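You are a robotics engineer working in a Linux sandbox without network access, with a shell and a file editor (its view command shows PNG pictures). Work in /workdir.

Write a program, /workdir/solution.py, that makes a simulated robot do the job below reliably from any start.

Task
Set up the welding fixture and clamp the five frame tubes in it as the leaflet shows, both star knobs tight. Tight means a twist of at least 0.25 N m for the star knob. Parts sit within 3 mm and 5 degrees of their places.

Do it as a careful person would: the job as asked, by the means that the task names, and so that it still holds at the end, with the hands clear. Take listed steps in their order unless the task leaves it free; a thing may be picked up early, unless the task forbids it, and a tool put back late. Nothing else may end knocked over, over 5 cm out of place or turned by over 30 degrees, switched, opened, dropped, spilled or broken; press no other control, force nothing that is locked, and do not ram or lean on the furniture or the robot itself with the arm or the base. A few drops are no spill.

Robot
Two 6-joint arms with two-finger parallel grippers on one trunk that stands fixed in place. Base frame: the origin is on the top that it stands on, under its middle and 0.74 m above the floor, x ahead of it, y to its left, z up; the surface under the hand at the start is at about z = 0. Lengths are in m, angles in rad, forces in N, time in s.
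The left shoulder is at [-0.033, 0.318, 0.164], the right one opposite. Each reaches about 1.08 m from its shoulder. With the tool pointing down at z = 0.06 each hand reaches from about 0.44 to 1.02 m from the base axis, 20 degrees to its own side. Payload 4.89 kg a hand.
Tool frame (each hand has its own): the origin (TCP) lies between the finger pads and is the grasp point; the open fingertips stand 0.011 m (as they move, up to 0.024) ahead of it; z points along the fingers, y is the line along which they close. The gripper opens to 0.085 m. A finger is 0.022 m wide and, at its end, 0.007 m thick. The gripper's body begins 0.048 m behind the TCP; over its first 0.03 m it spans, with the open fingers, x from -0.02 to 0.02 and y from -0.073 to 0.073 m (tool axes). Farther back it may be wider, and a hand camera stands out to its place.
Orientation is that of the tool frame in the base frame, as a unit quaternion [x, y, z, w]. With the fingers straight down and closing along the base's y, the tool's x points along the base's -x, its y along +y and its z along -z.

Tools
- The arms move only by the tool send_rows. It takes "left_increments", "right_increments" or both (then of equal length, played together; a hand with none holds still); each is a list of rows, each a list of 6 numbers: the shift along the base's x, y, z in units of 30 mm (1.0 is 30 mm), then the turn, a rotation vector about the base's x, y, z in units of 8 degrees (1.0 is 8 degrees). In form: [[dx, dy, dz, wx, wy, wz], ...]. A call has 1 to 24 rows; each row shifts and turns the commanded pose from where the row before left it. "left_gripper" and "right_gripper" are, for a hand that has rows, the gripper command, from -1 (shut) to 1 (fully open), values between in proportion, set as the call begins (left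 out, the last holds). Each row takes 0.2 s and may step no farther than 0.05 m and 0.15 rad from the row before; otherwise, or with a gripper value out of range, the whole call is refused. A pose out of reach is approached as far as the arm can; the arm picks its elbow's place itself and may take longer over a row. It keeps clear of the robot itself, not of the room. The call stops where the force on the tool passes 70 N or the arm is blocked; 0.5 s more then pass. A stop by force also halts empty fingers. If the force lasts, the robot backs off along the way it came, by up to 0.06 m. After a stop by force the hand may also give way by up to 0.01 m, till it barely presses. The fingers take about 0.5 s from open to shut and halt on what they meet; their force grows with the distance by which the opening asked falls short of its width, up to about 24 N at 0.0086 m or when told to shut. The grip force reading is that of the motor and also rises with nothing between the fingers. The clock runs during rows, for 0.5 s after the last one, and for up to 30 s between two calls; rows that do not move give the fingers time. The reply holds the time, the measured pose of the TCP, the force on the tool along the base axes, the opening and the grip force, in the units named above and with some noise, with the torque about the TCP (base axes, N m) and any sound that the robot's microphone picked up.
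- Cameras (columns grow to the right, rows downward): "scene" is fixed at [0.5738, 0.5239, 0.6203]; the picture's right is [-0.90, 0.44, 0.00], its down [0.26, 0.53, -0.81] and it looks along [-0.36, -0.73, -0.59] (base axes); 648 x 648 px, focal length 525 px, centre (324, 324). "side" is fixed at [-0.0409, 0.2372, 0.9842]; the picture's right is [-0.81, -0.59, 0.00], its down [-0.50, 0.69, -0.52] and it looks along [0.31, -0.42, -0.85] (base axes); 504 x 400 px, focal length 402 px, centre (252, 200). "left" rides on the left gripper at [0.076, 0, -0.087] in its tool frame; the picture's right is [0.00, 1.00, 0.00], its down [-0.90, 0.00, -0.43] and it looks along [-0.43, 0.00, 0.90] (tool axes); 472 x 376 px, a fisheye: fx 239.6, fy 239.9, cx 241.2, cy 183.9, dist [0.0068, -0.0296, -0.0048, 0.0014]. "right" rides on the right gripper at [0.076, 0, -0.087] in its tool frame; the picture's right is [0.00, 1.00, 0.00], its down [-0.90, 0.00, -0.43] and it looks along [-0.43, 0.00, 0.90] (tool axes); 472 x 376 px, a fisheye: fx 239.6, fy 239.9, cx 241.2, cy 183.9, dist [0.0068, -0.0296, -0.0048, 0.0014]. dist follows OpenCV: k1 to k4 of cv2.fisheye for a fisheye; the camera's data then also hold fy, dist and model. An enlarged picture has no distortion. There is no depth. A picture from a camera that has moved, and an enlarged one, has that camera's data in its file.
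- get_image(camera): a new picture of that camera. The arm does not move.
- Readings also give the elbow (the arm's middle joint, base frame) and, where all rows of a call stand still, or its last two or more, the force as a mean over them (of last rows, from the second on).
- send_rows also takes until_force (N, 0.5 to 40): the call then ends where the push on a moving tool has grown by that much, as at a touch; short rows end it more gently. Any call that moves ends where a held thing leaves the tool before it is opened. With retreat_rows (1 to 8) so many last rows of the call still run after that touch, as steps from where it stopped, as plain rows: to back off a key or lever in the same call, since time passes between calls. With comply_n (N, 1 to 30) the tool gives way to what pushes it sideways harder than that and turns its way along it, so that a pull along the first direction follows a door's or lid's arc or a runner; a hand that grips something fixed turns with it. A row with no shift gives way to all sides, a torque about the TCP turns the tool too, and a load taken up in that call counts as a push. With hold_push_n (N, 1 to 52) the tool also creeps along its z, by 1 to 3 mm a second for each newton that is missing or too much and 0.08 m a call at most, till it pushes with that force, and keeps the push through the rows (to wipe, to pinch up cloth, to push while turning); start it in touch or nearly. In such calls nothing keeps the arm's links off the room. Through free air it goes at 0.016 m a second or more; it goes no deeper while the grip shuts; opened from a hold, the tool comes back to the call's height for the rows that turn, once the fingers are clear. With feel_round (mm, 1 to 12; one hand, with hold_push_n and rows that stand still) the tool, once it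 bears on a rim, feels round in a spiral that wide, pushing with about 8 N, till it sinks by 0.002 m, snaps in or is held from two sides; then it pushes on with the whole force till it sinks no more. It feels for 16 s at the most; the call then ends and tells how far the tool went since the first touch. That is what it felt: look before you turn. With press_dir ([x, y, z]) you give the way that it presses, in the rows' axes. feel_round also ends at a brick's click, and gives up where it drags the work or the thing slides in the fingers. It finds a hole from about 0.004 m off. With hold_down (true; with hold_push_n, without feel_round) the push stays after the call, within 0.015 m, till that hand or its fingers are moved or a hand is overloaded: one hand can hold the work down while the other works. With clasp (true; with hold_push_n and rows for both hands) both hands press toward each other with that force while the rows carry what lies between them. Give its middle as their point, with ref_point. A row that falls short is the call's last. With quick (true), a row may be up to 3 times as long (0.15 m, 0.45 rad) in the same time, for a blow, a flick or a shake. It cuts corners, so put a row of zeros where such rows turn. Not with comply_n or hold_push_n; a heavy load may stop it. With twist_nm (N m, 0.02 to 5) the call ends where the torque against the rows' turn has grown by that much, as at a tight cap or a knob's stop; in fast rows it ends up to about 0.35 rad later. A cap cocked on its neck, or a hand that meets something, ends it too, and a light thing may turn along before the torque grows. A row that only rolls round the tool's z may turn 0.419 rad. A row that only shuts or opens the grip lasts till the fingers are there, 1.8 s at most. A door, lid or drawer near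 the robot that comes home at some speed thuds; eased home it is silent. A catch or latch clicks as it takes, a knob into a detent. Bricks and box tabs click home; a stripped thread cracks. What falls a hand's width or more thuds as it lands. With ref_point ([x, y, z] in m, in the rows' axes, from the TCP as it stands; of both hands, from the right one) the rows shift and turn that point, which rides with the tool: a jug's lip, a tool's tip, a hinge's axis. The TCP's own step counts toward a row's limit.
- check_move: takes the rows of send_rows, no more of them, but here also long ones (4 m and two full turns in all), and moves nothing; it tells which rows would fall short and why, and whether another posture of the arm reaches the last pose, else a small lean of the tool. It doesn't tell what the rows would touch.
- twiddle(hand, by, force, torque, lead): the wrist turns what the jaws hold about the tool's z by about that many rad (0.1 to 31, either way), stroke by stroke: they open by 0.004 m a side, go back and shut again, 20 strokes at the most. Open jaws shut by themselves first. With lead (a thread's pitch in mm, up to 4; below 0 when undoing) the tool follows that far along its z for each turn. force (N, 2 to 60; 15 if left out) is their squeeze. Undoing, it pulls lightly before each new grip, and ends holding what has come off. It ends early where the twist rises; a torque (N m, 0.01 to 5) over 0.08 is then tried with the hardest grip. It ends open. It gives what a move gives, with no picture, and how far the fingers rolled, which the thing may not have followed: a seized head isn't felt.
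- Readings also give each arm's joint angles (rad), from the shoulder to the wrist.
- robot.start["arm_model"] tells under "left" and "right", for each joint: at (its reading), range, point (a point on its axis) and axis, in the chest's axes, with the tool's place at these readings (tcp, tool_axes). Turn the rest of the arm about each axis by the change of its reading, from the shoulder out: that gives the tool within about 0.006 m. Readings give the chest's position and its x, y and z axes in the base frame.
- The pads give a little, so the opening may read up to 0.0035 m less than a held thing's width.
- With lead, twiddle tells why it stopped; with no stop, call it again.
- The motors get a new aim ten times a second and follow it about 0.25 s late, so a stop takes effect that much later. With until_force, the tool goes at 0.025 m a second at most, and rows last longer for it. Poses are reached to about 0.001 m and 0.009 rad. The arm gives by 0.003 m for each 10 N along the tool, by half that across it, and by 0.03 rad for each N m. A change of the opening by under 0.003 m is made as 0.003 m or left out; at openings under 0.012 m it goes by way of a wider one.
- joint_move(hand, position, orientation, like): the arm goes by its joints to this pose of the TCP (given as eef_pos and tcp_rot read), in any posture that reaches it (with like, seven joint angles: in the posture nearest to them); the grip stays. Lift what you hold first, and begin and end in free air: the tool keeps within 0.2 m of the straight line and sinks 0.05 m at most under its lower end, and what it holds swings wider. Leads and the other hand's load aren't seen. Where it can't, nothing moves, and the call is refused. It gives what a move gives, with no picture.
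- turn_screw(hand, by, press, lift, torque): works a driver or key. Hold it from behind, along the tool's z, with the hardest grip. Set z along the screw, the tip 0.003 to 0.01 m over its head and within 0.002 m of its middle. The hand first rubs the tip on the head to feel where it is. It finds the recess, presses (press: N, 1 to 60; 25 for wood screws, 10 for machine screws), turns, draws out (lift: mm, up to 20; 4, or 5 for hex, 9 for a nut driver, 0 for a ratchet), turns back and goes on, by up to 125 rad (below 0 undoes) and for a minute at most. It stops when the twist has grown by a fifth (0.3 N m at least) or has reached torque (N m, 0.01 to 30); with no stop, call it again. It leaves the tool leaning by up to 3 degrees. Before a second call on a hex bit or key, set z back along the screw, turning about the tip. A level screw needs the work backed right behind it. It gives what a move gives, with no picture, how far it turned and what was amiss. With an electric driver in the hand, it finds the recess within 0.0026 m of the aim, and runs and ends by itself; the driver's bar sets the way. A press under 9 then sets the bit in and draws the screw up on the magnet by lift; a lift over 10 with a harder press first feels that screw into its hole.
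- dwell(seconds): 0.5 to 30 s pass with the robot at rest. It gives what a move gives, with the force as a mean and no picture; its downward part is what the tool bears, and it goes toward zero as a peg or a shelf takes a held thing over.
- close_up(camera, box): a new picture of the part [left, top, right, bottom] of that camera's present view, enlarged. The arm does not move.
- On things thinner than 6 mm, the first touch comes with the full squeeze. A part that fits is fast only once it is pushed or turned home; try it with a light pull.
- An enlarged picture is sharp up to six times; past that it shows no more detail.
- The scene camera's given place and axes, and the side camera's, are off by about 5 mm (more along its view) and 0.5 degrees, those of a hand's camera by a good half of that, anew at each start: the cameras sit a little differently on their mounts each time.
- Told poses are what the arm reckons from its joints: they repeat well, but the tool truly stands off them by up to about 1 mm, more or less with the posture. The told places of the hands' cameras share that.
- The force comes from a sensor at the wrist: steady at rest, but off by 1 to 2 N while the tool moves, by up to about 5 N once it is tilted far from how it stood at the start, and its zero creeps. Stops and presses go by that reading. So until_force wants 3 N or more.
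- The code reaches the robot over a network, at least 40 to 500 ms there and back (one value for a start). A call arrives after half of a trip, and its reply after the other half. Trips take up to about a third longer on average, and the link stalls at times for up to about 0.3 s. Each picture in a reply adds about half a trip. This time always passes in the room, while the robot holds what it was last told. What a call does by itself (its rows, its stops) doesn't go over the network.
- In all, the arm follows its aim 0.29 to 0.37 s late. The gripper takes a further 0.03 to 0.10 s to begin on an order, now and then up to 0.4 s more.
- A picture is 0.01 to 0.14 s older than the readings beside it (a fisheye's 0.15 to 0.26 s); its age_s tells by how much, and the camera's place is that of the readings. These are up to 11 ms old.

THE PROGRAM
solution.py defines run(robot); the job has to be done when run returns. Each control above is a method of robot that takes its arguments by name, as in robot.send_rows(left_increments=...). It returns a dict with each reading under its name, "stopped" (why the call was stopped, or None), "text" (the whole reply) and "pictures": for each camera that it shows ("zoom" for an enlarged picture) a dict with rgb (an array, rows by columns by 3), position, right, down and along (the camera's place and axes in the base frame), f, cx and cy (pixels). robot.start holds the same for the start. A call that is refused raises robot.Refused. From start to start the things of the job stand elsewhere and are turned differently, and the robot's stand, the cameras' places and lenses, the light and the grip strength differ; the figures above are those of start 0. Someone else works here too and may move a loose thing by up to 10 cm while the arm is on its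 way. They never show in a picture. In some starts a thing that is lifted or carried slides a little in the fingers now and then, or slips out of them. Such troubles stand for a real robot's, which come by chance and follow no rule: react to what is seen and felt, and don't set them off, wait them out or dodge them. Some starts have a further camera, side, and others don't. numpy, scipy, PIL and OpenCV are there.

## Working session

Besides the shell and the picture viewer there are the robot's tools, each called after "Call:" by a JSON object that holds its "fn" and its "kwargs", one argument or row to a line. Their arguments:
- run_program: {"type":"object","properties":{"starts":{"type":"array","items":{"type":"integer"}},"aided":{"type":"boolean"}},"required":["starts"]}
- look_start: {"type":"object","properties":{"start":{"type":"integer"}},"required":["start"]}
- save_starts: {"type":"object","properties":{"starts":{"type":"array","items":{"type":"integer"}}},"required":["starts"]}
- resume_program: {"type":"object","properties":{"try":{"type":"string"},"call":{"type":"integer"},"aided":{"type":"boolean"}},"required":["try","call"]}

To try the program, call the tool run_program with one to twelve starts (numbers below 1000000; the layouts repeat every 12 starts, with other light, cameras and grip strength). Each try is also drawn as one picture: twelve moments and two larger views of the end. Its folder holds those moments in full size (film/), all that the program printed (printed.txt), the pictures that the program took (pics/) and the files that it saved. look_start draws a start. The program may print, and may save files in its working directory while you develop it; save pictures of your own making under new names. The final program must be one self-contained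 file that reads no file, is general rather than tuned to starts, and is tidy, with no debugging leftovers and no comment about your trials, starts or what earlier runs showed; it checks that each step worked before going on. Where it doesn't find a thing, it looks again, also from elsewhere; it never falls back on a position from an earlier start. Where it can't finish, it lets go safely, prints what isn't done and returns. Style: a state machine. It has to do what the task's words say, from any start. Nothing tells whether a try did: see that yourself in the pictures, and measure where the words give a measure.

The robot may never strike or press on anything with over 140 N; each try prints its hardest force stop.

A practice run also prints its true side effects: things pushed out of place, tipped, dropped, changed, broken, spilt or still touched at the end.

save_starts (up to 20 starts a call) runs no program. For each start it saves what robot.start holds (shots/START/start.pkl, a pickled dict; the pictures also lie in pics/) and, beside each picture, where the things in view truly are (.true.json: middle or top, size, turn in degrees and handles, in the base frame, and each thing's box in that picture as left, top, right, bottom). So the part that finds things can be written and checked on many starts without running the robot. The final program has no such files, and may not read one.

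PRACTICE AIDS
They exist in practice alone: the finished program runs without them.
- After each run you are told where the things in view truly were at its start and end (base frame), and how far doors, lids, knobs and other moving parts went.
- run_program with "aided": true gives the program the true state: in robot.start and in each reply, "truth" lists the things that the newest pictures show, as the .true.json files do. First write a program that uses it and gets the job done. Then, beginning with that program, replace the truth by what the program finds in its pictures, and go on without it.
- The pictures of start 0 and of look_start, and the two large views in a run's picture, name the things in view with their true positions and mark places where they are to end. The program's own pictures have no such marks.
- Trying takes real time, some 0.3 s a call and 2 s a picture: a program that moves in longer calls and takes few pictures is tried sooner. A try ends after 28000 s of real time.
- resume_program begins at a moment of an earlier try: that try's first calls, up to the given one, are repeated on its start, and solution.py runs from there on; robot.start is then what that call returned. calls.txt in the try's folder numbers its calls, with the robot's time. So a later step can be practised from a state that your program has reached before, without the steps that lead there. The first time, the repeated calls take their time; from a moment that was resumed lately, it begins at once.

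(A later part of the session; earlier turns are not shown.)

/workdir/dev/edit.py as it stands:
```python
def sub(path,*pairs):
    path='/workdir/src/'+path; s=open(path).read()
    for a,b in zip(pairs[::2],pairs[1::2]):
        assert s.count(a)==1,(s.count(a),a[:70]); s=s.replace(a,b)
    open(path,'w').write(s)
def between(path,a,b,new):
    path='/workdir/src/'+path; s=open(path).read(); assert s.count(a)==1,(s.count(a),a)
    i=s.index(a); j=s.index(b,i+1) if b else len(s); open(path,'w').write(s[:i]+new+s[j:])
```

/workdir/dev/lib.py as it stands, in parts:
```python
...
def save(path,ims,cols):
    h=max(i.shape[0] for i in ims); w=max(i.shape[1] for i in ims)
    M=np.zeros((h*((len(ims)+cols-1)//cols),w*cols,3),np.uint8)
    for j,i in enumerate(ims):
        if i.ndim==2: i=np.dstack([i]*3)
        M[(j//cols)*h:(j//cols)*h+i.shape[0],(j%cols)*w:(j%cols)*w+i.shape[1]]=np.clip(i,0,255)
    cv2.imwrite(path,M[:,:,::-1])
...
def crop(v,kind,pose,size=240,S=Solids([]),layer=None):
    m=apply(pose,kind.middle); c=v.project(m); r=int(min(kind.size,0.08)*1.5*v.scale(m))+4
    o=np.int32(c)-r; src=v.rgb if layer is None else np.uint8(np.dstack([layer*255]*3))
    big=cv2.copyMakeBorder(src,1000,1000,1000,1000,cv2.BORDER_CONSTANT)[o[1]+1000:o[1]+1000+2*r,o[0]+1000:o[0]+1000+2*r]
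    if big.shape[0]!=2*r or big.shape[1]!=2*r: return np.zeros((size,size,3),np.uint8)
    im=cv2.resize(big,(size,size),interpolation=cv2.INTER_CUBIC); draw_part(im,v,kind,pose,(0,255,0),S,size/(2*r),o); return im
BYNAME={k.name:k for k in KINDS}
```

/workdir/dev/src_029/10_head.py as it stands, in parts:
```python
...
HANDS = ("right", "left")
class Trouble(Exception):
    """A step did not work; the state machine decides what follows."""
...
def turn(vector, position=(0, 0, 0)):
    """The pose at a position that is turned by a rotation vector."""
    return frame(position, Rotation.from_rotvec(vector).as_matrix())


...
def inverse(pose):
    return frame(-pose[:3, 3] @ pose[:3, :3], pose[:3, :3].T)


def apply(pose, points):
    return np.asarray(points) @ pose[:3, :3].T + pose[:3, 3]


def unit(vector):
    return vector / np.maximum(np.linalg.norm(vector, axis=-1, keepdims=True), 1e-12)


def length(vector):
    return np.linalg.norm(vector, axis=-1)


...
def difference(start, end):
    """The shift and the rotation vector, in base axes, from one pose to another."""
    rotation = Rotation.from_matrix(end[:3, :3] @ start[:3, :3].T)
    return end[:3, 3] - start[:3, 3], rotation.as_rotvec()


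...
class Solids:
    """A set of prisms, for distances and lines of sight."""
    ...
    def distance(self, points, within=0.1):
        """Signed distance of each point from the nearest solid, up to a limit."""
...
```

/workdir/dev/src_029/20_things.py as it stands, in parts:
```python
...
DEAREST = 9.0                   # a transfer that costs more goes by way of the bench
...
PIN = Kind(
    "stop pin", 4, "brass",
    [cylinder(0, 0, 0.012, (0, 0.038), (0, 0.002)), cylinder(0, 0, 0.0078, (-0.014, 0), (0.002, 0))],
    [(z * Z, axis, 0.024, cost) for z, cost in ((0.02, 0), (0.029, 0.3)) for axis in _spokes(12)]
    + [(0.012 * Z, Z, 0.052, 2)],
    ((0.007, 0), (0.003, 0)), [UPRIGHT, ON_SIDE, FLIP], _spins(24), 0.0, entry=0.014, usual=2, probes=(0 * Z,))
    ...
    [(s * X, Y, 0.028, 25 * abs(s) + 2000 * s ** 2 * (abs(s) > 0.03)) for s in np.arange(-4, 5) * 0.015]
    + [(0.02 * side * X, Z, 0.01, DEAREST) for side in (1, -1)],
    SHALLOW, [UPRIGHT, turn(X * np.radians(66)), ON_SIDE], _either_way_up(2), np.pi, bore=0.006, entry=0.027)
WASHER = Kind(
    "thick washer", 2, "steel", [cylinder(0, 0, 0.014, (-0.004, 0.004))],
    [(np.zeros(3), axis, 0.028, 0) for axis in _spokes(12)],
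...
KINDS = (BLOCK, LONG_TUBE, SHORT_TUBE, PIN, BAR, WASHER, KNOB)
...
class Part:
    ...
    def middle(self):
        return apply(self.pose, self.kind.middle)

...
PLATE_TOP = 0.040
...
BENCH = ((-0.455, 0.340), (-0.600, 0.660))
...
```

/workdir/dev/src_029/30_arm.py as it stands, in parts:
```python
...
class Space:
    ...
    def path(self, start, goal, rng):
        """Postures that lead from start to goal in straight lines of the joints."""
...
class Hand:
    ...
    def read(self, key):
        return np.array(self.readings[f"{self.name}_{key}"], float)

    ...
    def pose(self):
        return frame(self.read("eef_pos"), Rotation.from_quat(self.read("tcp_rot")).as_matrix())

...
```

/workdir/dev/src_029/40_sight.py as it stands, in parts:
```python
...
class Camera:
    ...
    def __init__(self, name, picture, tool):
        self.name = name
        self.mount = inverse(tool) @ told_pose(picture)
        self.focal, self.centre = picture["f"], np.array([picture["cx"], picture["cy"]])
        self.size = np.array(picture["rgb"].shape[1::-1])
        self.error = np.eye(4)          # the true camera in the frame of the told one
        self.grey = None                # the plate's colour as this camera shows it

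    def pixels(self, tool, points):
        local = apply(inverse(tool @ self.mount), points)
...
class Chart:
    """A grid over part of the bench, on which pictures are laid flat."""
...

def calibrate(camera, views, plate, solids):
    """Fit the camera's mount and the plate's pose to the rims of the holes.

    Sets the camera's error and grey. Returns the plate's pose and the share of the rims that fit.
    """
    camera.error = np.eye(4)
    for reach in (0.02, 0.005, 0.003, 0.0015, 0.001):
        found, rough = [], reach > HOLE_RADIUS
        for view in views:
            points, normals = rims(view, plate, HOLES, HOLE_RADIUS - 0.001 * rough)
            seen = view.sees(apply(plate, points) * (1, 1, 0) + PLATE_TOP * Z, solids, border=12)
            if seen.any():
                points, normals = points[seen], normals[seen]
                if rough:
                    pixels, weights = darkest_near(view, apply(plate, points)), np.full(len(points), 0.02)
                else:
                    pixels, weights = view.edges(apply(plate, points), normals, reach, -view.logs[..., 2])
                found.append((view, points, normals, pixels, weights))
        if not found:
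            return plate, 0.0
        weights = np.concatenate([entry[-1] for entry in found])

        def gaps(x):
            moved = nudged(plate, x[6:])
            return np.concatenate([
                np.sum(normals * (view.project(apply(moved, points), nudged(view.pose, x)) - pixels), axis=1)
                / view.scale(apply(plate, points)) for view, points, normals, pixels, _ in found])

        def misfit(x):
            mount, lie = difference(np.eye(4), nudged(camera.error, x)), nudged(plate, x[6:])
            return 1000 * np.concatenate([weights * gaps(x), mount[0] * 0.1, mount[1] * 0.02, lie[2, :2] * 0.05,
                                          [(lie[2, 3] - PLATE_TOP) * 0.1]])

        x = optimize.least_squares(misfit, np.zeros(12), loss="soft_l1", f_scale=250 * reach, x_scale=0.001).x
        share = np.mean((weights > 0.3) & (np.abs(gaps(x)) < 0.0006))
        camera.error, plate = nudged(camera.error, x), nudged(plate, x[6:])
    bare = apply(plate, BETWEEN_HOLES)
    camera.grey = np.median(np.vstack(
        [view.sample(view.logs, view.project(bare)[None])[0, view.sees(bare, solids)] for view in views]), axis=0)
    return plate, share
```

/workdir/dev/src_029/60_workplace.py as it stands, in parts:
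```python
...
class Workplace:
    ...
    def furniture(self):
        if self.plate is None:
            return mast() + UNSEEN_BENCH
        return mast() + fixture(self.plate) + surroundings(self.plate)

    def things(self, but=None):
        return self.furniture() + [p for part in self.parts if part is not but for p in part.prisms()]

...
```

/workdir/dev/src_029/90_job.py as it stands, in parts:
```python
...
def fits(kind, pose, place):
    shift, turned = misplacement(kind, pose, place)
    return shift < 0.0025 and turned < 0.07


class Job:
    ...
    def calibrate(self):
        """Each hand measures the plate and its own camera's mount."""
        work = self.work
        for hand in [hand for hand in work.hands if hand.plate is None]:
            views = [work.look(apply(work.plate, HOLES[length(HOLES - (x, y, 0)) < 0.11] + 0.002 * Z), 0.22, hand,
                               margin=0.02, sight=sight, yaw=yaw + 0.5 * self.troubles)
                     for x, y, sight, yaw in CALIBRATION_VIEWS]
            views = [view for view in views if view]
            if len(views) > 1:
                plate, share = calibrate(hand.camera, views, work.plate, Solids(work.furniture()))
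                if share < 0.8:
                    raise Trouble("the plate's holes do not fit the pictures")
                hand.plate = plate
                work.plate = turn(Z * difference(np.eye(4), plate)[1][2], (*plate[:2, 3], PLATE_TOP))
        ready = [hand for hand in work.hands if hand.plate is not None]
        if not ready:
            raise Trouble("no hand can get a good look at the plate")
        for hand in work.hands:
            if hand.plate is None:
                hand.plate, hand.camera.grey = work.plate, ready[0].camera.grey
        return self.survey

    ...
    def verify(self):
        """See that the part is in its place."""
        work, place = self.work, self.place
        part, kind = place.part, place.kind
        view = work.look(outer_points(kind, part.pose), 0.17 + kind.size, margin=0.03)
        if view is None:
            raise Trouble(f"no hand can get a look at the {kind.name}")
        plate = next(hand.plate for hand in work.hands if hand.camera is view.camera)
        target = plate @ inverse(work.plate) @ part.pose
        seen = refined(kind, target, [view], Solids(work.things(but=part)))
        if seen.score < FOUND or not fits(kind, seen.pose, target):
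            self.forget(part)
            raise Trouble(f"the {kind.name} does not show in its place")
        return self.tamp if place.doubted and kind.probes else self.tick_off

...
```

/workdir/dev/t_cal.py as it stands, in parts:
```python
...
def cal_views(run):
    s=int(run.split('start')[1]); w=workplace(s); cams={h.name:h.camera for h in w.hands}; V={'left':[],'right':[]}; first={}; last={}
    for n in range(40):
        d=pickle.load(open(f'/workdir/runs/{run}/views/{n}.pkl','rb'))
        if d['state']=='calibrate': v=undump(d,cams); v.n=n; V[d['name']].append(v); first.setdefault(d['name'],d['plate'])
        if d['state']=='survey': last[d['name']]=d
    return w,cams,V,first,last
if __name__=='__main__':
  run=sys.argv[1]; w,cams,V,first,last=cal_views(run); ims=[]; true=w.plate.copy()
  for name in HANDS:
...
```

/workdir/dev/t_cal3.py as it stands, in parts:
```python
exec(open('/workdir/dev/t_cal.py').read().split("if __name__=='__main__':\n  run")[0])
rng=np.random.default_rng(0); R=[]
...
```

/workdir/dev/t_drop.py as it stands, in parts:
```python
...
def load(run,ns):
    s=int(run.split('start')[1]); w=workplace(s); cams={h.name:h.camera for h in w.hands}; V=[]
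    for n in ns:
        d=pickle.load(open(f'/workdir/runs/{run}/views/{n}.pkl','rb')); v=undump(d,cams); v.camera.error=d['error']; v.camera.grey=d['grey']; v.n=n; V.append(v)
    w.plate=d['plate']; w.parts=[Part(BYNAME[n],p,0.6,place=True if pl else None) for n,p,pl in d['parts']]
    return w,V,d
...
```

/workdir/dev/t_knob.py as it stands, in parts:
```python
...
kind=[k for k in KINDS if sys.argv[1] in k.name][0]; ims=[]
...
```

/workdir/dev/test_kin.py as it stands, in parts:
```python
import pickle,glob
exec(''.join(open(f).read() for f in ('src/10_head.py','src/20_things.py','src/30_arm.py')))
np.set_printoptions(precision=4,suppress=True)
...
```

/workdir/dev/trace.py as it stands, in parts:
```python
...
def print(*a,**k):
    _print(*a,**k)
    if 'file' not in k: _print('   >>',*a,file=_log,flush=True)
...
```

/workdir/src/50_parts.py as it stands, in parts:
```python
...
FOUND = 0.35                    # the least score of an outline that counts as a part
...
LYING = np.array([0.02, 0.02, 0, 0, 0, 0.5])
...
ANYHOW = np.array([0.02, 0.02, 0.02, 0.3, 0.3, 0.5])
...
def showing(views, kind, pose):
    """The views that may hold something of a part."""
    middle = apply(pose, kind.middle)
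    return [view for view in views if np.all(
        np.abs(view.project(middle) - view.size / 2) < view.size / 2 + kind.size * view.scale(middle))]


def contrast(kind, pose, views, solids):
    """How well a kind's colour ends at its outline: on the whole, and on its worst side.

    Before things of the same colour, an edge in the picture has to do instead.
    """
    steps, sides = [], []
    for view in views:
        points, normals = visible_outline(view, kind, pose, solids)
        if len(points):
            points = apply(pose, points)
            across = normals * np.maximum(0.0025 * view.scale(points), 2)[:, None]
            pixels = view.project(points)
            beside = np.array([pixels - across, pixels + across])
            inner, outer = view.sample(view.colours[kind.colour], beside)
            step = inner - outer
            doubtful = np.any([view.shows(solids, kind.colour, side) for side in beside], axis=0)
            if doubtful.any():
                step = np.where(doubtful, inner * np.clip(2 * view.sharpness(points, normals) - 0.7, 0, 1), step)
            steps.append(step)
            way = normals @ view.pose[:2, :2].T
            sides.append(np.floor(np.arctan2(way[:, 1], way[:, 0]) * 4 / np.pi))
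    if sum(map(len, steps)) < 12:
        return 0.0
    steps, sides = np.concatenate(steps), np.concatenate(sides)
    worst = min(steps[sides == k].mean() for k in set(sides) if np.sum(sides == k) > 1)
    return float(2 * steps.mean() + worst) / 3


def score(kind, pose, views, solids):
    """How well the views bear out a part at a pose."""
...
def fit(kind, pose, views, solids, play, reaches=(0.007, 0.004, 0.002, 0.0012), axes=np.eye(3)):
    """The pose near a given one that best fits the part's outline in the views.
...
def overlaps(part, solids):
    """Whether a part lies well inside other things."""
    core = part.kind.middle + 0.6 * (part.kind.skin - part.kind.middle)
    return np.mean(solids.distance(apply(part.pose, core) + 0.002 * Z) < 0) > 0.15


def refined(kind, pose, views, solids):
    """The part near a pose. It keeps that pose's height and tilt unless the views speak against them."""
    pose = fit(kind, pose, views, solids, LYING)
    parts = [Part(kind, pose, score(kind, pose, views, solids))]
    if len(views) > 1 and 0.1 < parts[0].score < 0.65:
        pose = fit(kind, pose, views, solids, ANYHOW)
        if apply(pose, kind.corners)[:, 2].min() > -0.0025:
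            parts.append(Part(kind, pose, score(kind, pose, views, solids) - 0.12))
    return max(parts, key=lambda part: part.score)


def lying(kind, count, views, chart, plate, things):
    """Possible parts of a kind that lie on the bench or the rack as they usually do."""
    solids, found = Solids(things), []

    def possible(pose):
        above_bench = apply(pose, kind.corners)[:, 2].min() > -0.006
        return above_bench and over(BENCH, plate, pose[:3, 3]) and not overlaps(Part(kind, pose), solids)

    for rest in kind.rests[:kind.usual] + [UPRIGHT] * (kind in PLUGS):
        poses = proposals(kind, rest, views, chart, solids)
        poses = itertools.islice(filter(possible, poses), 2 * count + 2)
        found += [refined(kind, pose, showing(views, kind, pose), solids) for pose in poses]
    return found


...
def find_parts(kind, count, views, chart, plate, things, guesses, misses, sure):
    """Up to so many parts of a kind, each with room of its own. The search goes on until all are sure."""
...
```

```bash
cd /workdir; cat > dev/t_cal4.py <<'EOF'
exec(open('/workdir/dev/t_cal.py').read().split("if __name__=='__main__':\n  run")[0])
src=open('/workdir/src/40_sight.py').read(); src=src[src.index('def calibrate('):]
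assert src.count('PLATE_TOP) * 0.1]')==1
F={}
for wz in (0.1,3,30):
    exec(src.replace('PLATE_TOP) * 0.1]',f'PLATE_TOP) * {wz}]').replace('return plate, share','return plate, share, np.sqrt(np.sum((weights*np.minimum(abs(gaps(0*x)),.0006))**2)/np.sum(weights**2))').replace('share = np.mean(','rms=np.sqrt(np.sum((weights*np.minimum(abs(gaps(x)),.0006))**2)/np.sum(weights**2)); share = np.mean(').replace('np.sqrt(np.sum((weights*np.minimum(abs(gaps(0*x)),.0006))**2)/np.sum(weights**2))','rms')); F[wz]=calibrate
R=[]
for run in sys.argv[1:]:
    try: w,cams,V,first,last=cal_views(run)
    except FileNotFoundError: continue
    true=w.plate.copy()
    for name in HANDS:
        if len(V[name])<2: continue
        row=[]
        for wz,f in F.items():
            w.plate=first[name]
            plate,share,rms=f(cams[name],V[name],w.plate,Solids(w.furniture())); d=difference(true,plate)
            row.append([*(d[0]*1000),*(np.degrees(d[1])),share,rms*1000,*(cams[name].error[:3,3]*1000)])
        R.append(row); print(run,name,len(V[name]),*[np.round(np.array(r)[[0,1,2,3,4,7,10]],2) for r in row],flush=True)
R=np.array(R); print('mean',R.mean(0).round(2),'\nstd',R.std(0).round(2))
EOF
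OMP_NUM_THREADS=1 timeout 560 python dev/t_cal4.py $(ls runs | grep "^029\|^027"); cat /tmp/p1.txt
```

```text
027_start63 right 5 [-0.79 -0.25 -0.42 -0.01  0.01  0.17 -0.41] [-0.79 -0.25 -0.38 -0.01  0.02  0.17 -0.45] [-0.82 -0.25 -0.02 -0.01  0.02  0.18 -0.78]
027_start63 left 5 [ 0.31  0.6  -0.83 -0.01  0.04  0.19 -7.51] [ 0.31  0.6  -0.79 -0.01  0.03  0.19 -7.52] [ 0.28  0.6  -0.42 -0.01  0.04  0.2  -7.86]
027_start64 right 5 [ 0.45  0.04 -0.63 -0.    0.08  0.22  3.66] [ 0.44  0.04 -0.59 -0.01  0.08  0.22  3.63] [ 0.42  0.04 -0.23 -0.    0.08  0.23  3.3 ]
027_start64 left 5 [-1.08  0.03 -1.06  0.06  0.03  0.19 -0.91] [-1.07  0.06 -1.01  0.07  0.04  0.19 -0.95] [-1.    0.33 -0.55  0.11  0.03  0.2  -1.35]
027_start65 right 5 [ 0.81 -0.8  -0.33  0.1  -0.17  0.24 -1.53] [ 0.81 -0.8  -0.3   0.09 -0.18  0.24 -1.55] [ 0.78 -0.79 -0.01  0.09 -0.18  0.24 -1.82]
027_start65 left 5 [-0.17  1.04 -1.5   0.06 -0.1   0.19  2.25] [-0.17  1.03 -1.46  0.06 -0.1   0.19  2.22] [-0.2   1.04 -1.1   0.06 -0.09  0.2   1.88]
027_start66 right 5 [ 0.51 -0.76 -0.12  0.06 -0.07  0.2  -1.78] [ 0.52 -0.76 -0.09  0.05 -0.07  0.19 -1.8 ] [ 0.51 -0.76 -0.    0.05 -0.06  0.2  -1.89]
027_start66 left 5 [-0.67  0.78 -0.82  0.    0.04  0.22 -2.06] [-0.66  0.8  -0.72  0.01  0.04  0.22 -2.16] [-0.65  0.97 -0.03  0.07  0.01  0.23 -2.75]
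027_start67 right 5 [ 0.72 -0.26 -0.09 -0.03  0.07  0.17 -3.25] [ 0.72 -0.27 -0.05 -0.03  0.06  0.17 -3.28] [ 0.71 -0.27 -0.   -0.02  0.07  0.17 -3.33]
027_start67 left 5 [-0.74 -0.62 -2.45  0.02  0.13  0.18 -3.33] [-0.73 -0.58 -2.39  0.02  0.13  0.18 -3.37] [-0.67 -0.31 -1.94  0.05  0.13  0.18 -3.76]
027_start68 right 5 [ 0.23  0.25 -0.68  0.    0.16  0.24  6.57] [ 0.23  0.25 -0.64  0.    0.16  0.24  6.54] [ 0.19  0.25 -0.24 -0.    0.17  0.24  6.18]
027_start68 left 5 [-0.78  0.29 -0.81  0.09  0.07  0.21  2.11] [-0.79  0.31 -0.73  0.09  0.07  0.21  2.02] [-0.78  0.48 -0.04  0.15  0.05  0.23  1.42]
027_start69 right 5 [ 0.99 -0.06 -0.68 -0.1  -0.1   0.23 -5.42] [ 0.99 -0.06 -0.63 -0.1  -0.09  0.23 -5.46] [ 0.96 -0.06 -0.27 -0.1  -0.09  0.23 -5.8 ]
027_start69 left 5 [ 0.59 -1.15 -1.47 -0.05 -0.12  0.2  -1.01] [ 0.6  -1.12 -1.42 -0.05 -0.12  0.2  -1.05] [ 0.66 -0.86 -0.97 -0.01 -0.12  0.21 -1.43]
027_start70 right 5 [ 0.81  0.31 -0.4   0.01  0.03  0.19  9.89] [ 0.81  0.31 -0.36  0.    0.02  0.19  9.84] [ 0.78  0.31 -0.02 -0.    0.02  0.2   9.53]
027_start70 left 5 [-0.88 -0.7  -1.38 -0.    0.04  0.2   0.22] [-0.88 -0.67 -1.3   0.01  0.04  0.2   0.15] [-0.87 -0.49 -0.57  0.08  0.02  0.22 -0.47]
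027_start71 right 5 [-1.   -0.08 -0.25 -0.02  0.06  0.21  1.73] [-1.   -0.08 -0.21 -0.02  0.06  0.21  1.69] [-1.02 -0.08 -0.01 -0.03  0.06  0.21  1.5 ]
027_start71 left 5 [ 0.48  0.89 -1.23  0.04 -0.02  0.17 -3.96] [ 0.48  0.89 -1.19  0.04 -0.02  0.17 -3.99] [ 0.45  0.89 -0.84  0.05 -0.02  0.18 -4.32]
027_start72 right 5 [-0.39 -0.88  0.1  -0.04  0.05  0.21 -2.13] [-0.38 -0.88  0.06 -0.04  0.04  0.21 -2.1 ] [-0.38 -0.87  0.   -0.04  0.04  0.21 -2.05]
027_start72 left 5 [ 0.28 -0.56 -0.24 -0.18 -0.04  0.22 -2.58] [ 0.27 -0.56 -0.21 -0.18 -0.05  0.23 -2.6 ] [ 0.25 -0.54 -0.   -0.18 -0.04  0.23 -2.79]
027_start73 right 5 [-0.03 -0.63 -0.35  0.01 -0.    0.17  2.74] [-0.03 -0.63 -0.31  0.01 -0.02  0.17  2.67] [-0.06 -0.63 -0.01  0.01 -0.01  0.18  2.41]
027_start73 left 5 [ 0.29  0.19 -0.68 -0.08 -0.02  0.2   5.45] [ 0.29  0.22 -0.59 -0.07 -0.02  0.2   5.36] [ 0.3   0.37 -0.01 -0.02 -0.04  0.21  4.84]
027_start74 right 5 [ 1.18 -0.84 -0.45  0.04 -0.09  0.25  1.61] [ 1.17 -0.84 -0.41  0.03 -0.09  0.25  1.58] [ 1.15 -0.83 -0.05  0.03 -0.09  0.26  1.24]
027_start74 left 5 [-0.99  0.06 -1.17 -0.07  0.08  0.2  -3.88] [-0.99  0.06 -1.16 -0.06  0.09  0.2  -3.9 ] [-1.03  0.06 -0.77 -0.06  0.08  0.21 -4.26]
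029_start87 right 5 [-0.32 -0.81 -0.02 -0.02  0.    0.2   1.87] [-0.32 -0.81 -0.03 -0.01  0.01  0.2   1.87] [-0.32 -0.81 -0.   -0.01  0.    0.2   1.85]
029_start87 left 5 [-0.29  1.18 -1.03  0.04  0.    0.22  3.19] [-0.29  1.18 -1.    0.04  0.01  0.22  3.17] [-0.32  1.18 -0.62  0.03  0.01  0.23  2.81]
029_start88 right 5 [ 0.82  0.52 -1.4  -0.02 -0.    0.19 -1.7 ] [ 0.82  0.52 -1.34 -0.02  0.    0.19 -1.75] [ 0.79  0.53 -0.98 -0.02  0.    0.2  -2.1 ]
029_start88 left 5 [-0.16 -1.09 -1.28 -0.06 -0.03  0.18  7.09] [-0.15 -1.08 -1.25 -0.06 -0.04  0.18  7.07] [-0.08 -0.79 -0.77 -0.01 -0.03  0.19  6.66]
029_start89 right 5 [ 0.2  -0.59 -0.05 -0.04 -0.09  0.21  3.67] [ 0.21 -0.58 -0.04 -0.04 -0.08  0.21  3.65] [ 0.2  -0.58 -0.   -0.04 -0.09  0.21  3.62]
029_start89 left 5 [-0.13 -0.27 -0.26 -0.04 -0.18  0.2   0.66] [-0.13 -0.27 -0.23 -0.04 -0.19  0.2   0.63] [-0.15 -0.27 -0.01 -0.04 -0.18  0.21  0.42]
029_start90 right 5 [ 0.16 -0.53  0.37 -0.03  0.    0.18 -3.39] [ 0.17 -0.53  0.33 -0.04  0.    0.18 -3.34] [ 0.19 -0.53  0.02 -0.03 -0.    0.19 -3.06]
029_start90 left 5 [-0.79  0.77 -1.65  0.01  0.03  0.21  0.32] [-0.79  0.78 -1.58  0.02  0.03  0.21  0.26] [-0.78  0.97 -0.84  0.08  0.    0.22 -0.4 ]
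029_start91 right 5 [-0.1   0.7   0.03 -0.   -0.05  0.2  -2.36] [-0.11  0.71  0.02 -0.   -0.06  0.2  -2.33] [-0.1   0.71  0.    0.   -0.06  0.2  -2.33]
029_start91 left 5 [ 1.25  0.03 -2.35  0.04 -0.01  0.2  -2.64] [ 1.26  0.08 -2.28  0.05 -0.    0.2  -2.7 ] [ 1.33  0.34 -1.83  0.09 -0.    0.2  -3.09]
029_start92 right 5 [-0.67 -0.4  -0.7   0.02  0.09  0.21 -1.78] [-0.68 -0.4  -0.66  0.02  0.09  0.21 -1.8 ] [-0.71 -0.4  -0.31  0.01  0.1   0.21 -2.13]
029_start92 left 5 [-0.11  0.89 -2.44 -0.02  0.1   0.21  1.01] [-0.1   0.91 -2.35 -0.01  0.11  0.21  0.93] [-0.1   1.1  -1.61  0.05  0.08  0.22  0.27]
mean [[ 0.   -0.07 -0.8  -0.01  0.    0.01  1.    0.2   0.66  0.39  0.07]
 [ 0.   -0.07 -0.76 -0.01  0.    0.01  1.    0.2   0.66  0.41  0.03]
 [-0.    0.   -0.42  0.01 -0.    0.02  1.    0.21  0.59  0.53 -0.27]] 
std [[0.66 0.64 0.7  0.05 0.08 0.05 0.   0.02 1.44 2.05 3.64]
 [0.66 0.64 0.68 0.05 0.08 0.05 0.   0.02 1.44 2.05 3.63]
 [0.65 0.64 0.54 0.06 0.08 0.05 0.   0.02 1.45 2.05 3.6 ]]
029_start89 56 corner block [ 0.166  0.281 -0.004] 143 old [0, 0] new [99, 0]
```

```bash
cd /workdir; cat > /tmp/e3.py <<'EOF'
import sys; sys.path.insert(0,'/workdir/dev')
from edit import *
sub('50_parts.py','2 * count + 2)','2 * count + 4)')
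sub('40_sight.py','''        self.grey = None                # the plate's colour as this camera shows it
''','''        self.grey = None                # the plate's colour as this camera shows it
        self.plate = None               # and its pose
''','''    Sets the camera's error and grey. Returns the plate's pose and the share of the rims that fit.
''','''    Sets what the camera learns by that. Returns the share of the rims that fit.
''','''            return plate, 0.0
''','''            return 0.0
''','''    return plate, share
''','''    camera.plate = plate
    return share
''')
sub('90_job.py','''                plate, share = calibrate(hand.camera, views, work.plate, Solids(work.furniture()))
                if share < 0.8:
                    raise Trouble("the plate's holes do not fit the pictures")
                hand.plate = plate
                work.plate = turn(Z * difference(np.eye(4), plate)[1][2], (*plate[:2, 3], PLATE_TOP))
''','''                if calibrate(hand.camera, views, work.plate, Solids(work.furniture())) < 0.8:
                    raise Trouble("the plate's holes do not fit the pictures")
                shift, vector = difference(np.eye(4), hand.camera.plate)
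                hand.plate = work.plate = turn(Z * vector[2], (*shift[:2], PLATE_TOP))
''','''                hand.plate, hand.camera.grey = work.plate, ready[0].camera.grey
''','''                hand.plate, hand.camera.plate, hand.camera.grey = work.plate, work.plate, ready[0].camera.grey
''','''        plate = next(hand.plate for hand in work.hands if hand.camera is view.camera)
        target = plate @ inverse(work.plate) @ part.pose
''','''        target = view.camera.plate @ inverse(work.plate) @ part.pose
''')
EOF
python /tmp/e3.py; grep -n "\.plate" src/*.py | grep -v "work.plate\|self.plate" ; ls runs | head -40 | tr '\n' ' '; cat /tmp/p1.txt; cat dev/t_seq.py
```

```text
src/40_sight.py:294:    camera.plate = plate
src/70_plans.py:337:            pose = hand.plate @ tool_down(place.pose[:3, 3] + Z * (0.011 + fingertip(0.044)), yaw)
src/90_job.py:104:        for hand in [hand for hand in work.hands if hand.plate is None]:
src/90_job.py:112:                shift, vector = difference(np.eye(4), hand.camera.plate)
src/90_job.py:114:        ready = [hand for hand in work.hands if hand.plate is not None]
src/90_job.py:118:            if hand.plate is None:
src/90_job.py:381:        target = hand.plate @ plan.target
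src/90_job.py:385:            outward = hand.plate[:3, :3] @ np.sign(plan.target[:3, 3] * (1, 1, 0))
src/90_job.py:396:        height = height_over(plan.hand, plan.hand.plate @ plan.target)
src/90_job.py:458:            check_knob(hand, hand.plate @ place.pose)
src/90_job.py:485:        if any(hand.plate is None for hand in work.hands):
002_start6 003_start6 004_start6 005_start2 006_start6 007_start3 008_start3 009_start3 010_start3 010_start4 011_start0 011_start1 011_start10 011_start11 011_start2 011_start3 011_start4 011_start5 011_start6 011_start7 011_start8 011_start9 012_start0 013_start3 014_start13 014_start15 014_start17 015_start15 016_start15 017_start24 017_start25 017_start26 017_start27 017_start28 017_start29 017_start30 017_start31 017_start32 017_start33 017_start34 029_start89 56 corner block [ 0.166  0.281 -0.004] 143 old [0, 0] new [99, 0]
exec(open('/workdir/dev/t_plan.py').read().split("if __name__")[0])
def from_run(run):
    C=pickle.load(open(f'/workdir/runs/{run}/checks.pkl','rb')); c=C[min(C)]
    class R: start=c['start']
    w=Workplace(R); w.plate=c['plate']; w.choose_parking()
    for h in w.hands: h.plate=w.plate
    w.parts=[Part(BYNAME[n],p,sc) for n,p,pl,sc in c['parts']]
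    return w
if __name__=='__main__':
  for run in sys.argv[1:]:
    w=from_run(run)
    for h in w.hands: set_joints(h,h.parking)
    P=Planner(w); places=leaflet_places(); t0=time.time(); out=[]
    for it in range(32):
        todo=[p for p in places if p.part is None]
        if not todo: break
        todo=[p for p in todo if p.step==todo[0].step]
        loose=[p for p in w.parts if p.kind is todo[0].kind and p.place is None]
        if not loose:
            todo[0].part=True; continue
        t=time.time(); plan=P.best(loose,todo,w.hands)
        if plan is None: out.append(f'NOPLAN {todo[0].label} {[p.middle for p in loose]}'); todo[0].part=True; w.parts.remove(loose[0]); continue
        h=plan.hand; set_joints(w.other(h),w.other(h).parking)
        q0=h.arm.solve(shifted(plan.pick.pose,plan.pick.way_out[-1]))[0][0]; q1=h.arm.solve(plan.drop.hover)[0][0]
        w.parts.remove(plan.part); sp=Space(h.arm,w.obstacles(h),np.vstack([hand_balls(plan.width),plan.part.kind.balls(inverse(plan.grip))]))
        try: n=len(sp.path(q0,q1,w.rng))
        except Trouble: n='NOPATH'
        set_joints(h,q1); w.parts.append(plan.part)
        plan.part.pose=w.plate@plan.target; plan.part.place=plan.place
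        if plan.place: plan.place.part=plan.part
        (plan.cost>6 or len(plan.pick.way_out)>1 or not plan.place or n=="NOPATH") and out.append(f"{plan.part.kind.name[:5]}{h.name[0].upper()}{'' if plan.place else '*'} c{plan.cost:.0f} t{tilt(plan.pick.pose)}/{tilt(plan.drop.pose)}"+(f' {n}' if n=='NOPATH' else '')+(f' LOW{np.round(plan.pick.way_out[1][:2],2)}' if len(plan.pick.way_out)>1 else ''))
    print(run[-2:],np.round(w.hands[0].arm.shoulder,2),f'{time.time()-t0:.0f}s',' | '.join(out),flush=True)
```

```bash
cd /workdir; pkill -f t_prop; cat > dev/t_sur.py <<'EOF'
exec(open('/workdir/dev/t_drop.py').read().split("if __name__")[0])
import re
for run in sys.argv[1:]:
    T=open(f'/workdir/runs/{run}/trace.txt').read(); a,b=map(int,re.findall(r'stock v(\d+)-(\d+)',T)[0])
    w,V,d=load(run,range(a,b+1)); C=pickle.load(open(f'/workdir/runs/{run}/checks.pkl','rb')); old=[Part(BYNAME[n],p,sc) for n,p,pl,sc in C[min(C)]['parts']]
    c=apply(w.plate,[(x,y,0) for x in BENCH[0] for y in BENCH[1]]); chart=Chart(c.min(0)[:2],c.max(0)[:2],w.plate); t=time.time()
    for k in KINDS: w.parts+=find_parts(k,k.count,V,chart,w.plate,w.things(),[],[],FOUND)
    out=[]
    for A,B,tag in ((w.parts,old,'new'),(old,w.parts,'old')):
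        for p in A:
            q=min([q for q in B if q.kind is p.kind],key=lambda q:length(q.middle-p.middle),default=None)
            if q is None or length(q.middle-p.middle)>0.003 or tag=='new' and abs(q.score-p.score)>0.08: out.append(f'{tag} {p.kind.name} {p.score:.2f} {np.round(p.middle,3)} (other {q and round(q.score,2)})')
    print(run,len(old),len(w.parts),f'{time.time()-t:.0f}s',*out,sep=' | ',flush=True)
EOF
(OMP_NUM_THREADS=1 timeout 570 python dev/t_sur.py $(ls runs | grep ^027) > /tmp/p1.txt 2>&1 &) ; OMP_NUM_THREADS=1 timeout 570 python dev/t_sur.py $(ls runs | grep "^029") $(ls runs | grep "^028" | tail -8) > /tmp/p2.txt 2>&1; sleep 5; cat /tmp/p1.txt /tmp/p2.txt
```

```text
027_start63 | 19 | 19 | 39s
027_start64 | 19 | 19 | 35s | new corner block 0.76 [ 0.258 -0.078  0.027] (other 0.65)
027_start65 | 19 | 19 | 35s | new stop pin 0.78 [0.401 0.272 0.024] (other 0.67) | old stop pin 0.67 [0.403 0.271 0.03 ] (other 0.78)
027_start66 | 19 | 19 | 40s
027_start67 | 19 | 19 | 41s
027_start68 | 19 | 19 | 43s
027_start69 | 19 | 19 | 45s
027_start70 | 19 | 19 | 39s
027_start71 | 19 | 19 | 45s
027_start72 | 19 | 19 | 45s
027_start73 | 19 | 19 | 115s | new star knob 0.35 [ 0.377 -0.73   0.023] (other 0.43) | old star knob 0.43 [ 0.377 -0.73   0.02 ] (other 0.35)
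027_start74 | 19 | 19 | 45s
029_start87 | 19 | 19 | 39s
029_start88 | 19 | 19 | 35s
029_start89 | 19 | 19 | 36s
029_start90 | 19 | 19 | 39s
029_start91 | 18 | 18 | 134s
029_start92 | 19 | 19 | 47s
028_start79 | 19 | 19 | 44s
028_start80 | 19 | 19 | 45s
028_start81 | 19 | 19 | 45s
028_start82 | 19 | 19 | 41s
028_start83 | 19 | 19 | 45s
```

```bash
cd /workdir; cat > /tmp/t2.py <<'EOF'
exec(open('/workdir/dev/t_drop.py').read().split("if __name__")[0])
import re
run='027_start65'; T=open(f'/workdir/runs/{run}/trace.txt').read(); a,b=map(int,re.findall(r'stock v(\d+)-(\d+)',T)[0])
w,V,d=load(run,range(a,b+1)); c=apply(w.plate,[(x,y,0) for x in BENCH[0] for y in BENCH[1]]); chart=Chart(c.min(0)[:2],c.max(0)[:2],w.plate)
for k in KINDS[:3]: w.parts+=find_parts(k,k.count,V,chart,w.plate,w.things(),[],[],FOUND)
F=[p for p in lying(PIN,4,V,chart,w.plate,w.things()) if length(p.middle[:2]-(0.402,0.27))<0.03]; ims=[]; S=Solids(w.things())
for p in F:
    print(round(p.score,2),np.round(p.middle,4),np.round(p.pose[:3,2],2),overlaps(p,S))
    ims+=[crop(v,PIN,p.pose,220,S) for v in (showing(V,PIN,p.pose)*4)[:4]]
save('/workdir/v/fits.png',ims,4)
EOF
OMP_NUM_THREADS=1 python /tmp/t2.py
```

```text
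0.78 [0.4014 0.2716 0.0244] [-0.01 -0.02  1.  ] False
0.2 [0.3887 0.269  0.03  ] [0.98 0.18 0.  ] False
0.17 [0.4091 0.2733 0.03  ] [-0.97 -0.23  0.  ] False
0.67 [0.4029 0.2709 0.03  ] [0. 0. 1.] False
```

View /workdir/v/fits.png

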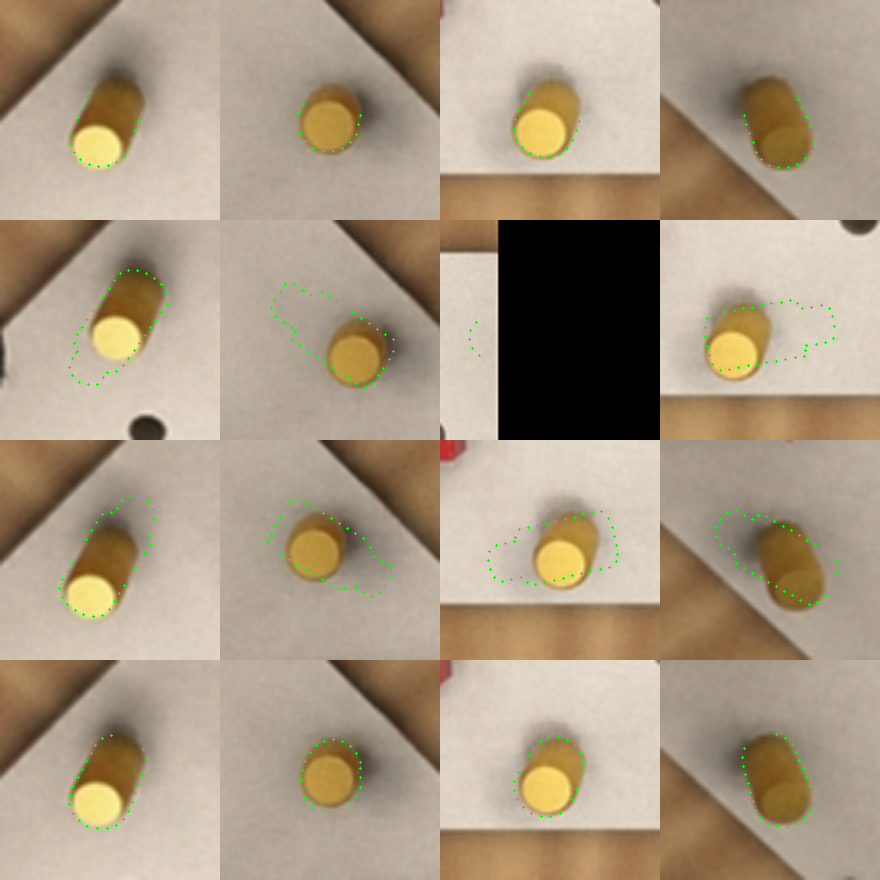

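```bash
cd /workdir; cat > /tmp/e4.py <<'EOF'
import sys; sys.path.insert(0,'/workdir/dev')
from edit import *
between('50_parts.py','def refined(kind, pose, views, solids):','def lying(','''def buried(kind, pose, solids):
    """How much of a part's surface lies inside other things or the bench."""
    points = apply(pose, kind.bulk)
    return np.mean(np.minimum(solids.distance(points), points[:, 2]) < -0.0025)


def refined(kind, pose, views, solids):
    """The part near a pose. It keeps that pose's height and tilt unless the views speak against them."""
    pose = fit(kind, pose, views, solids, LYING)
    parts = [Part(kind, pose, score(kind, pose, views, solids))]
    if len(views) > 1 and 0.1 < parts[0].score < 0.65:
        freed = fit(kind, pose, views, solids, ANYHOW)
        if buried(kind, freed, solids) <= buried(kind, pose, solids):
            parts.append(Part(kind, freed, score(kind, freed, views, solids) - 0.12))
    return max(parts, key=lambda part: part.score)


''')
sub('20_things.py','''    + [(0.02 * side * X, Z, 0.01, DEAREST) for side in (1, -1)],
''','''    + [(0.02 * side * X, Z, 0.01, DEAREST) for side in (1, -1)]
    + [(s * X, unit(Y + slope * Z), 0.03, DEAREST + 40 * abs(s))
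       for s in (-0.075, -0.045, -0.02, 0.02, 0.045, 0.075) for slope in (-0.35, 0.35)],
''')
EOF
python /tmp/e4.py; export OMP_NUM_THREADS=1; python /tmp/t2.py; python dev/t_knob.py bar 029_start91:111:114 029_start91:153:156 ; python dev/t_knob.py washer 029_start92:155:158 028_start76:130:133;  python dev/brief.py 029_start91 1765 2125 200 | grep -v "^recover\|^search" | grep -v "pin" | tail -120 | head -90
```

```text
0.43 [0.402  0.2714 0.044 ] [0. 0. 1.] False
0.2 [0.3887 0.269  0.03  ] [0.98 0.18 0.  ] False
0.17 [0.4091 0.2733 0.03  ] [-0.97 -0.23  0.  ] False
0.67 [0.4029 0.2709 0.03  ] [0. 0. 1.] False
029_start91:111:114 26s [(np.float64(0.66), array([0.021, 0.045, 0.038]), array([-0.01,  0.53,  0.85]))]
    9s no plan; tug [-0.0139  0.0057  0.    ]
029_start91:153:156 26s [(np.float64(0.64), array([0.021, 0.046, 0.037]), array([-0.01,  0.53,  0.85]))]
    9s no plan; tug [-0.0139  0.0057  0.    ]
029_start92:155:158 7s [(np.float64(0.6), array([-0.046, -0.062,  0.004]), array([0., 0., 1.]))]
    3s no plan; tug None
028_start76:130:133 6s [(np.float64(0.65), array([-0.001,  0.215, -0.032]), array([0.02, 0.14, 0.99]))]
    5s no plan; tug None
 1986 {uf8} [0.4043 -0.4645 .0909] F [-0.1 0.5 0.4] w .028 row22: TOUCH
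 depth right clamp bar -.0
 1987 {right-.01} [0.4043 -0.4645 .0909] F [-0.6 0.6 0.5] w .0416 
 1988 {uf15} [0.404 -0.4642 0.1272] F [0.3 0.5 0.5] w .0416 
choose 1988
 1989 {right1.0} [0.404 -0.4642 0.127] F [0.3 0.5 0.7] w .0851 
 verify v417 clamp bar score 0.98/.00 at [0.405 -0.463 .07] te [0.3 0.5 0.] tilt 180
choose 1992
 plan right thick washer [0.222 -0.874 .004] -> step 8, thick washer 2 of 2 cost 0.9 tilt 0/0
 inspect v418 thick washer score 0.97/0.72 at [0.222 -0.874 .004] te [0.1 -0. 0.] tilt 0
 plan right thick washer [0.222 -0.874 .004] -> step 8, thick washer 2 of 2 cost 0.8 tilt 0/0
 1996 {right0.18} [0.2219 -0.9459 0.1196] F [0.7 0. 1.3] w .0499 
 approach v419 thick washer score 0.97/0.72 at [0.222 -0.874 .004] te [-0.2 -0.1 0.] tilt 0
 2001 {uf6} [0.2223 -0.8738 .0525] F [-0.1 0.2 0.7] w .0499 
 2002 {uf5} [0.2212 -0.8742 .0247] F [-0.1 0.5 0.8] w .0499 
 2003 {right-1.0} [0.2213 -0.8742 .0248] F [-0.2 0.5 1.2] w .0275 
 2004 {uf25} [0.2215 -0.8736 .0898] F [-0.2 0.9 -0.1] w .0275 
 held v420 te [-0.3 0.2 0.1] tilt 0
seat 2008
 2009 {uf10} [0.4044 -0.4643 0.1359] F [0.2 0.4 0.5] w .0275 
 2010 {uf8} [0.4044 -0.4645 0.1294] F [-0.3 0.4 0.4] w .0275 
 2011 {uf8} [0.4044 -0.4645 .0995] F [-1.6 1. 6.9] w .0275 
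 depth right thick washer -0.3
 2012 {right0.18} [0.4044 -0.4645 .0995] F [-0.2 0.5 1.] w .0496 
 2013 {uf15} [0.4044 -0.4643 0.1334] F [-0.1 1.1 0.1] w .0496 
choose 2013
 2014 {right1.0} [0.4045 -0.4644 0.1334] F [-0.4 0.9 -0.1] w .0851 
 verify v421 thick washer score 0.79/.00 at [0.405 -0.464 .079] te [-0.2 0.2 0.] tilt 0
choose 2017
 plan right thick washer [.059 -0.203 .004] -> step 8, thick washer 1 of 2 cost 5.1 tilt 15/15
 inspect v422 thick washer score 0.96/0.85 at [.057 -0.203 .004] 
 plan right thick washer [.057 -0.203 .004] -> step 8, thick washer 1 of 2 cost 4.9 tilt 15/15
 2021 {right0.18} [.0976 -0.1427 0.1201] F [0.4 1.3 0.] w .0504 
 approach v423 thick washer score 0.67/0.85 at [.057 -0.203 .004] 
 2026 {uf6} [.0568 -0.2035 .0553] F [-0.1 1. 0.3] w .0504 
 2027 {uf5} [.0569 -0.2031 .0273] F [-0.5 1.2 0.8] w .0504 
 2028 {right-1.0} [.0569 -0.2031 .0273] F [-0.1 1. 0.7] w .028 
 2029 {uf25} [.0564 -0.2039 .0925] F [-0.3 1.3 -0.1] w .028 
 held v424 
seat 2032
 2033 {uf10} [0.4047 -0.6145 0.1377] F [0.1 0.8 0.3] w .028 
 2034 {uf8} [0.4046 -0.6143 0.1322] F [-0.1 0.8 0.7] w .028 
 2035 {uf8} [0.4053 -0.6143 0.1022] F [-1.5 1.8 6.9] w .028 
 depth right thick washer -0.1
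 2036 {right0.18} [0.4054 -0.6144 0.1022] F [0. 0.7 1.3] w .0499 
 2037 {uf15} [0.4051 -0.614 0.136] F [-0.4 1.2 0.] w .0499 
choose 2037
 2038 {right1.0} [0.4052 -0.6141 0.1359] F [-0.5 0.9 0.2] w .0848 
 verify v425 thick washer score 0.78/.00 at [0.405 -0.614 .079] 
choose 2041
 plan right star knob [0.109 -0.952 .022] -> step 9, star knob 2 of 2 cost 1.2 tilt 0/0
 inspect v426 star knob score 0.84/0.55 at [0.108 -0.951 .022] 
 plan right star knob [0.108 -0.951 .022] -> step 9, star knob 2 of 2 cost 1.2 tilt 0/0
 2045 {right0.53} [0.166 -0.999 0.1426] F [0.6 0.5 0.9] w .0648 
 approach v427 star knob score 0.92/0.55 at [0.108 -0.952 .022] 
 2050 {uf6} [0.1088 -0.9514 .0651] F [-0.2 0.8 0.8] w .0648 
 2051 {uf5} [0.1085 -0.9511 .0371] F [-0.2 0.8 1.3] w .0648 
 2052 {right-1.0} [0.1084 -0.9511 .0372] F [-0.1 0.5 1.5] w .0416 
 2053 {uf25} [0.1085 -0.9515 0.1021] F [0.3 0.9 0.1] w .0416 
 held v428 
seat 2056
 2057 {uf10} [0.4052 -0.4645 0.1558] F [0.1 0.1 0.4] w .0416 
 2058 {uf8} [0.4053 -0.4644 0.1388] F [0.4 0.5 0.5] w .0416 
 2059 {uf4} [0.4052 -0.4653 0.1292] F [0. -0.1 1.3] w .0416 row12: TOUCH
 2060 {hold_push_n: 7, press_dir: [0, 0, -1]} [0.4051 -0.4648 0.1285] F [-0.8 1.9 6.3] w .0416 
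 2061 {hold_push_n: 7, press_dir: [0, 0, -1]} [0.4052 -0.4649 0.1278] F [2.2 -3. 4.6] w .0416 
 2063 {uf5} [0.4052 -0.465 0.1278] F [0.1 0.2 1.4] w .0416 row3: TOUCH
 2064 {right0.53} [0.4045 -0.4639 0.1279] F [0.3 0.7 0.9] w .0648 
 2065 {uf15} [0.4042 -0.4637 0.1639] F [-0.1 0.9 0.8] w .0648 
choose 2065
tighten 2065
 2066 {right0.93} [0.4043 -0.4638 0.1639] F [0.1 1.1 0.9] w .0829 
 2068 {uf6} [0.4042 -0.4637 0.116] F [-0.1 0.9 0.2] w .0829 
 2069 twiddle {hand: right, by: 20, force: 20, torque: 0.45, lead: 1.5} [0.4053 -0.465 0.1128] F [-0.1 0.6 0.9] T [-0.11 -.03 .01] w .0704 fingers rolled: 18.151 strokes: 7
 2070 {right0.65} [0.4053 -0.465 0.1128] F [-0.2 0.7 0.9] w .0704 
 2072 twiddle {hand: right, by: 20, force: 20, torque: 0.45, lead: 1.5} [0.4053 -0.4647 0.1127] F [0.1 0.7 0.6] T [-0.11 0. 0.] w .0675 fingers rolled: 14.067 strokes: 7 stopped: the twist at the wris
 2073 {right0.65} [0.4053 -0.4647 0.1127] F [0. 0.7 0.6] w .0704 
 2075 twiddle {hand: right, by: 20, force: 20, torque: 0.45, lead: 1.5} [0.4045 -0.4644 0.1156] F [0. 0.7 0.6] T [-0.13 -.03 .01] w .0627 fingers rolled: .017 strokes: 2 stopped: the twist at the wris
 2076 {uf15} [0.4042 -0.4641 0.1558] F [-0.3 0.6 0.] w .0627 
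 2077 {right-0.53} [0.4042 -0.4641 0.1557] F [-0.1 0.5 0.1] w .02 
 2078 {uf4} [0.4044 -0.4641 0.1371] F [0. 0.5 1.2] w .02 row12: TOUCH
 2079 {uf25} [0.4042 -0.464 0.1764] F [0.3 0.8 0.3] w .02 
choose 2079
 plan right star knob [0.251 -1.049 .02] -> step 9, star knob 1 of 2 cost 2.0 tilt 2/0
 2080 {right1.0} [0.4042 -0.464 0.1763] F [0.2 0.8 0.] w .0851 
 inspect v429 star knob score 0.72/0.50 at [0.251 -1.049 .02] 
 plan right star knob [0.251 -1.049 .02] -> step 9, star knob 1 of 2 cost 1.9 tilt 2/0
 2084 {right0.53} [0.3007 -1.1034 0.1405] F [1.2 0.8 0.7] w .0653 
 approach v430 star knob score 0.88/0.50 at [0.251 -1.05 .02] 
 2089 {uf6} [0.2525 -1.0486 .0632] F [0.2 1. 0.4] w .0653 
```

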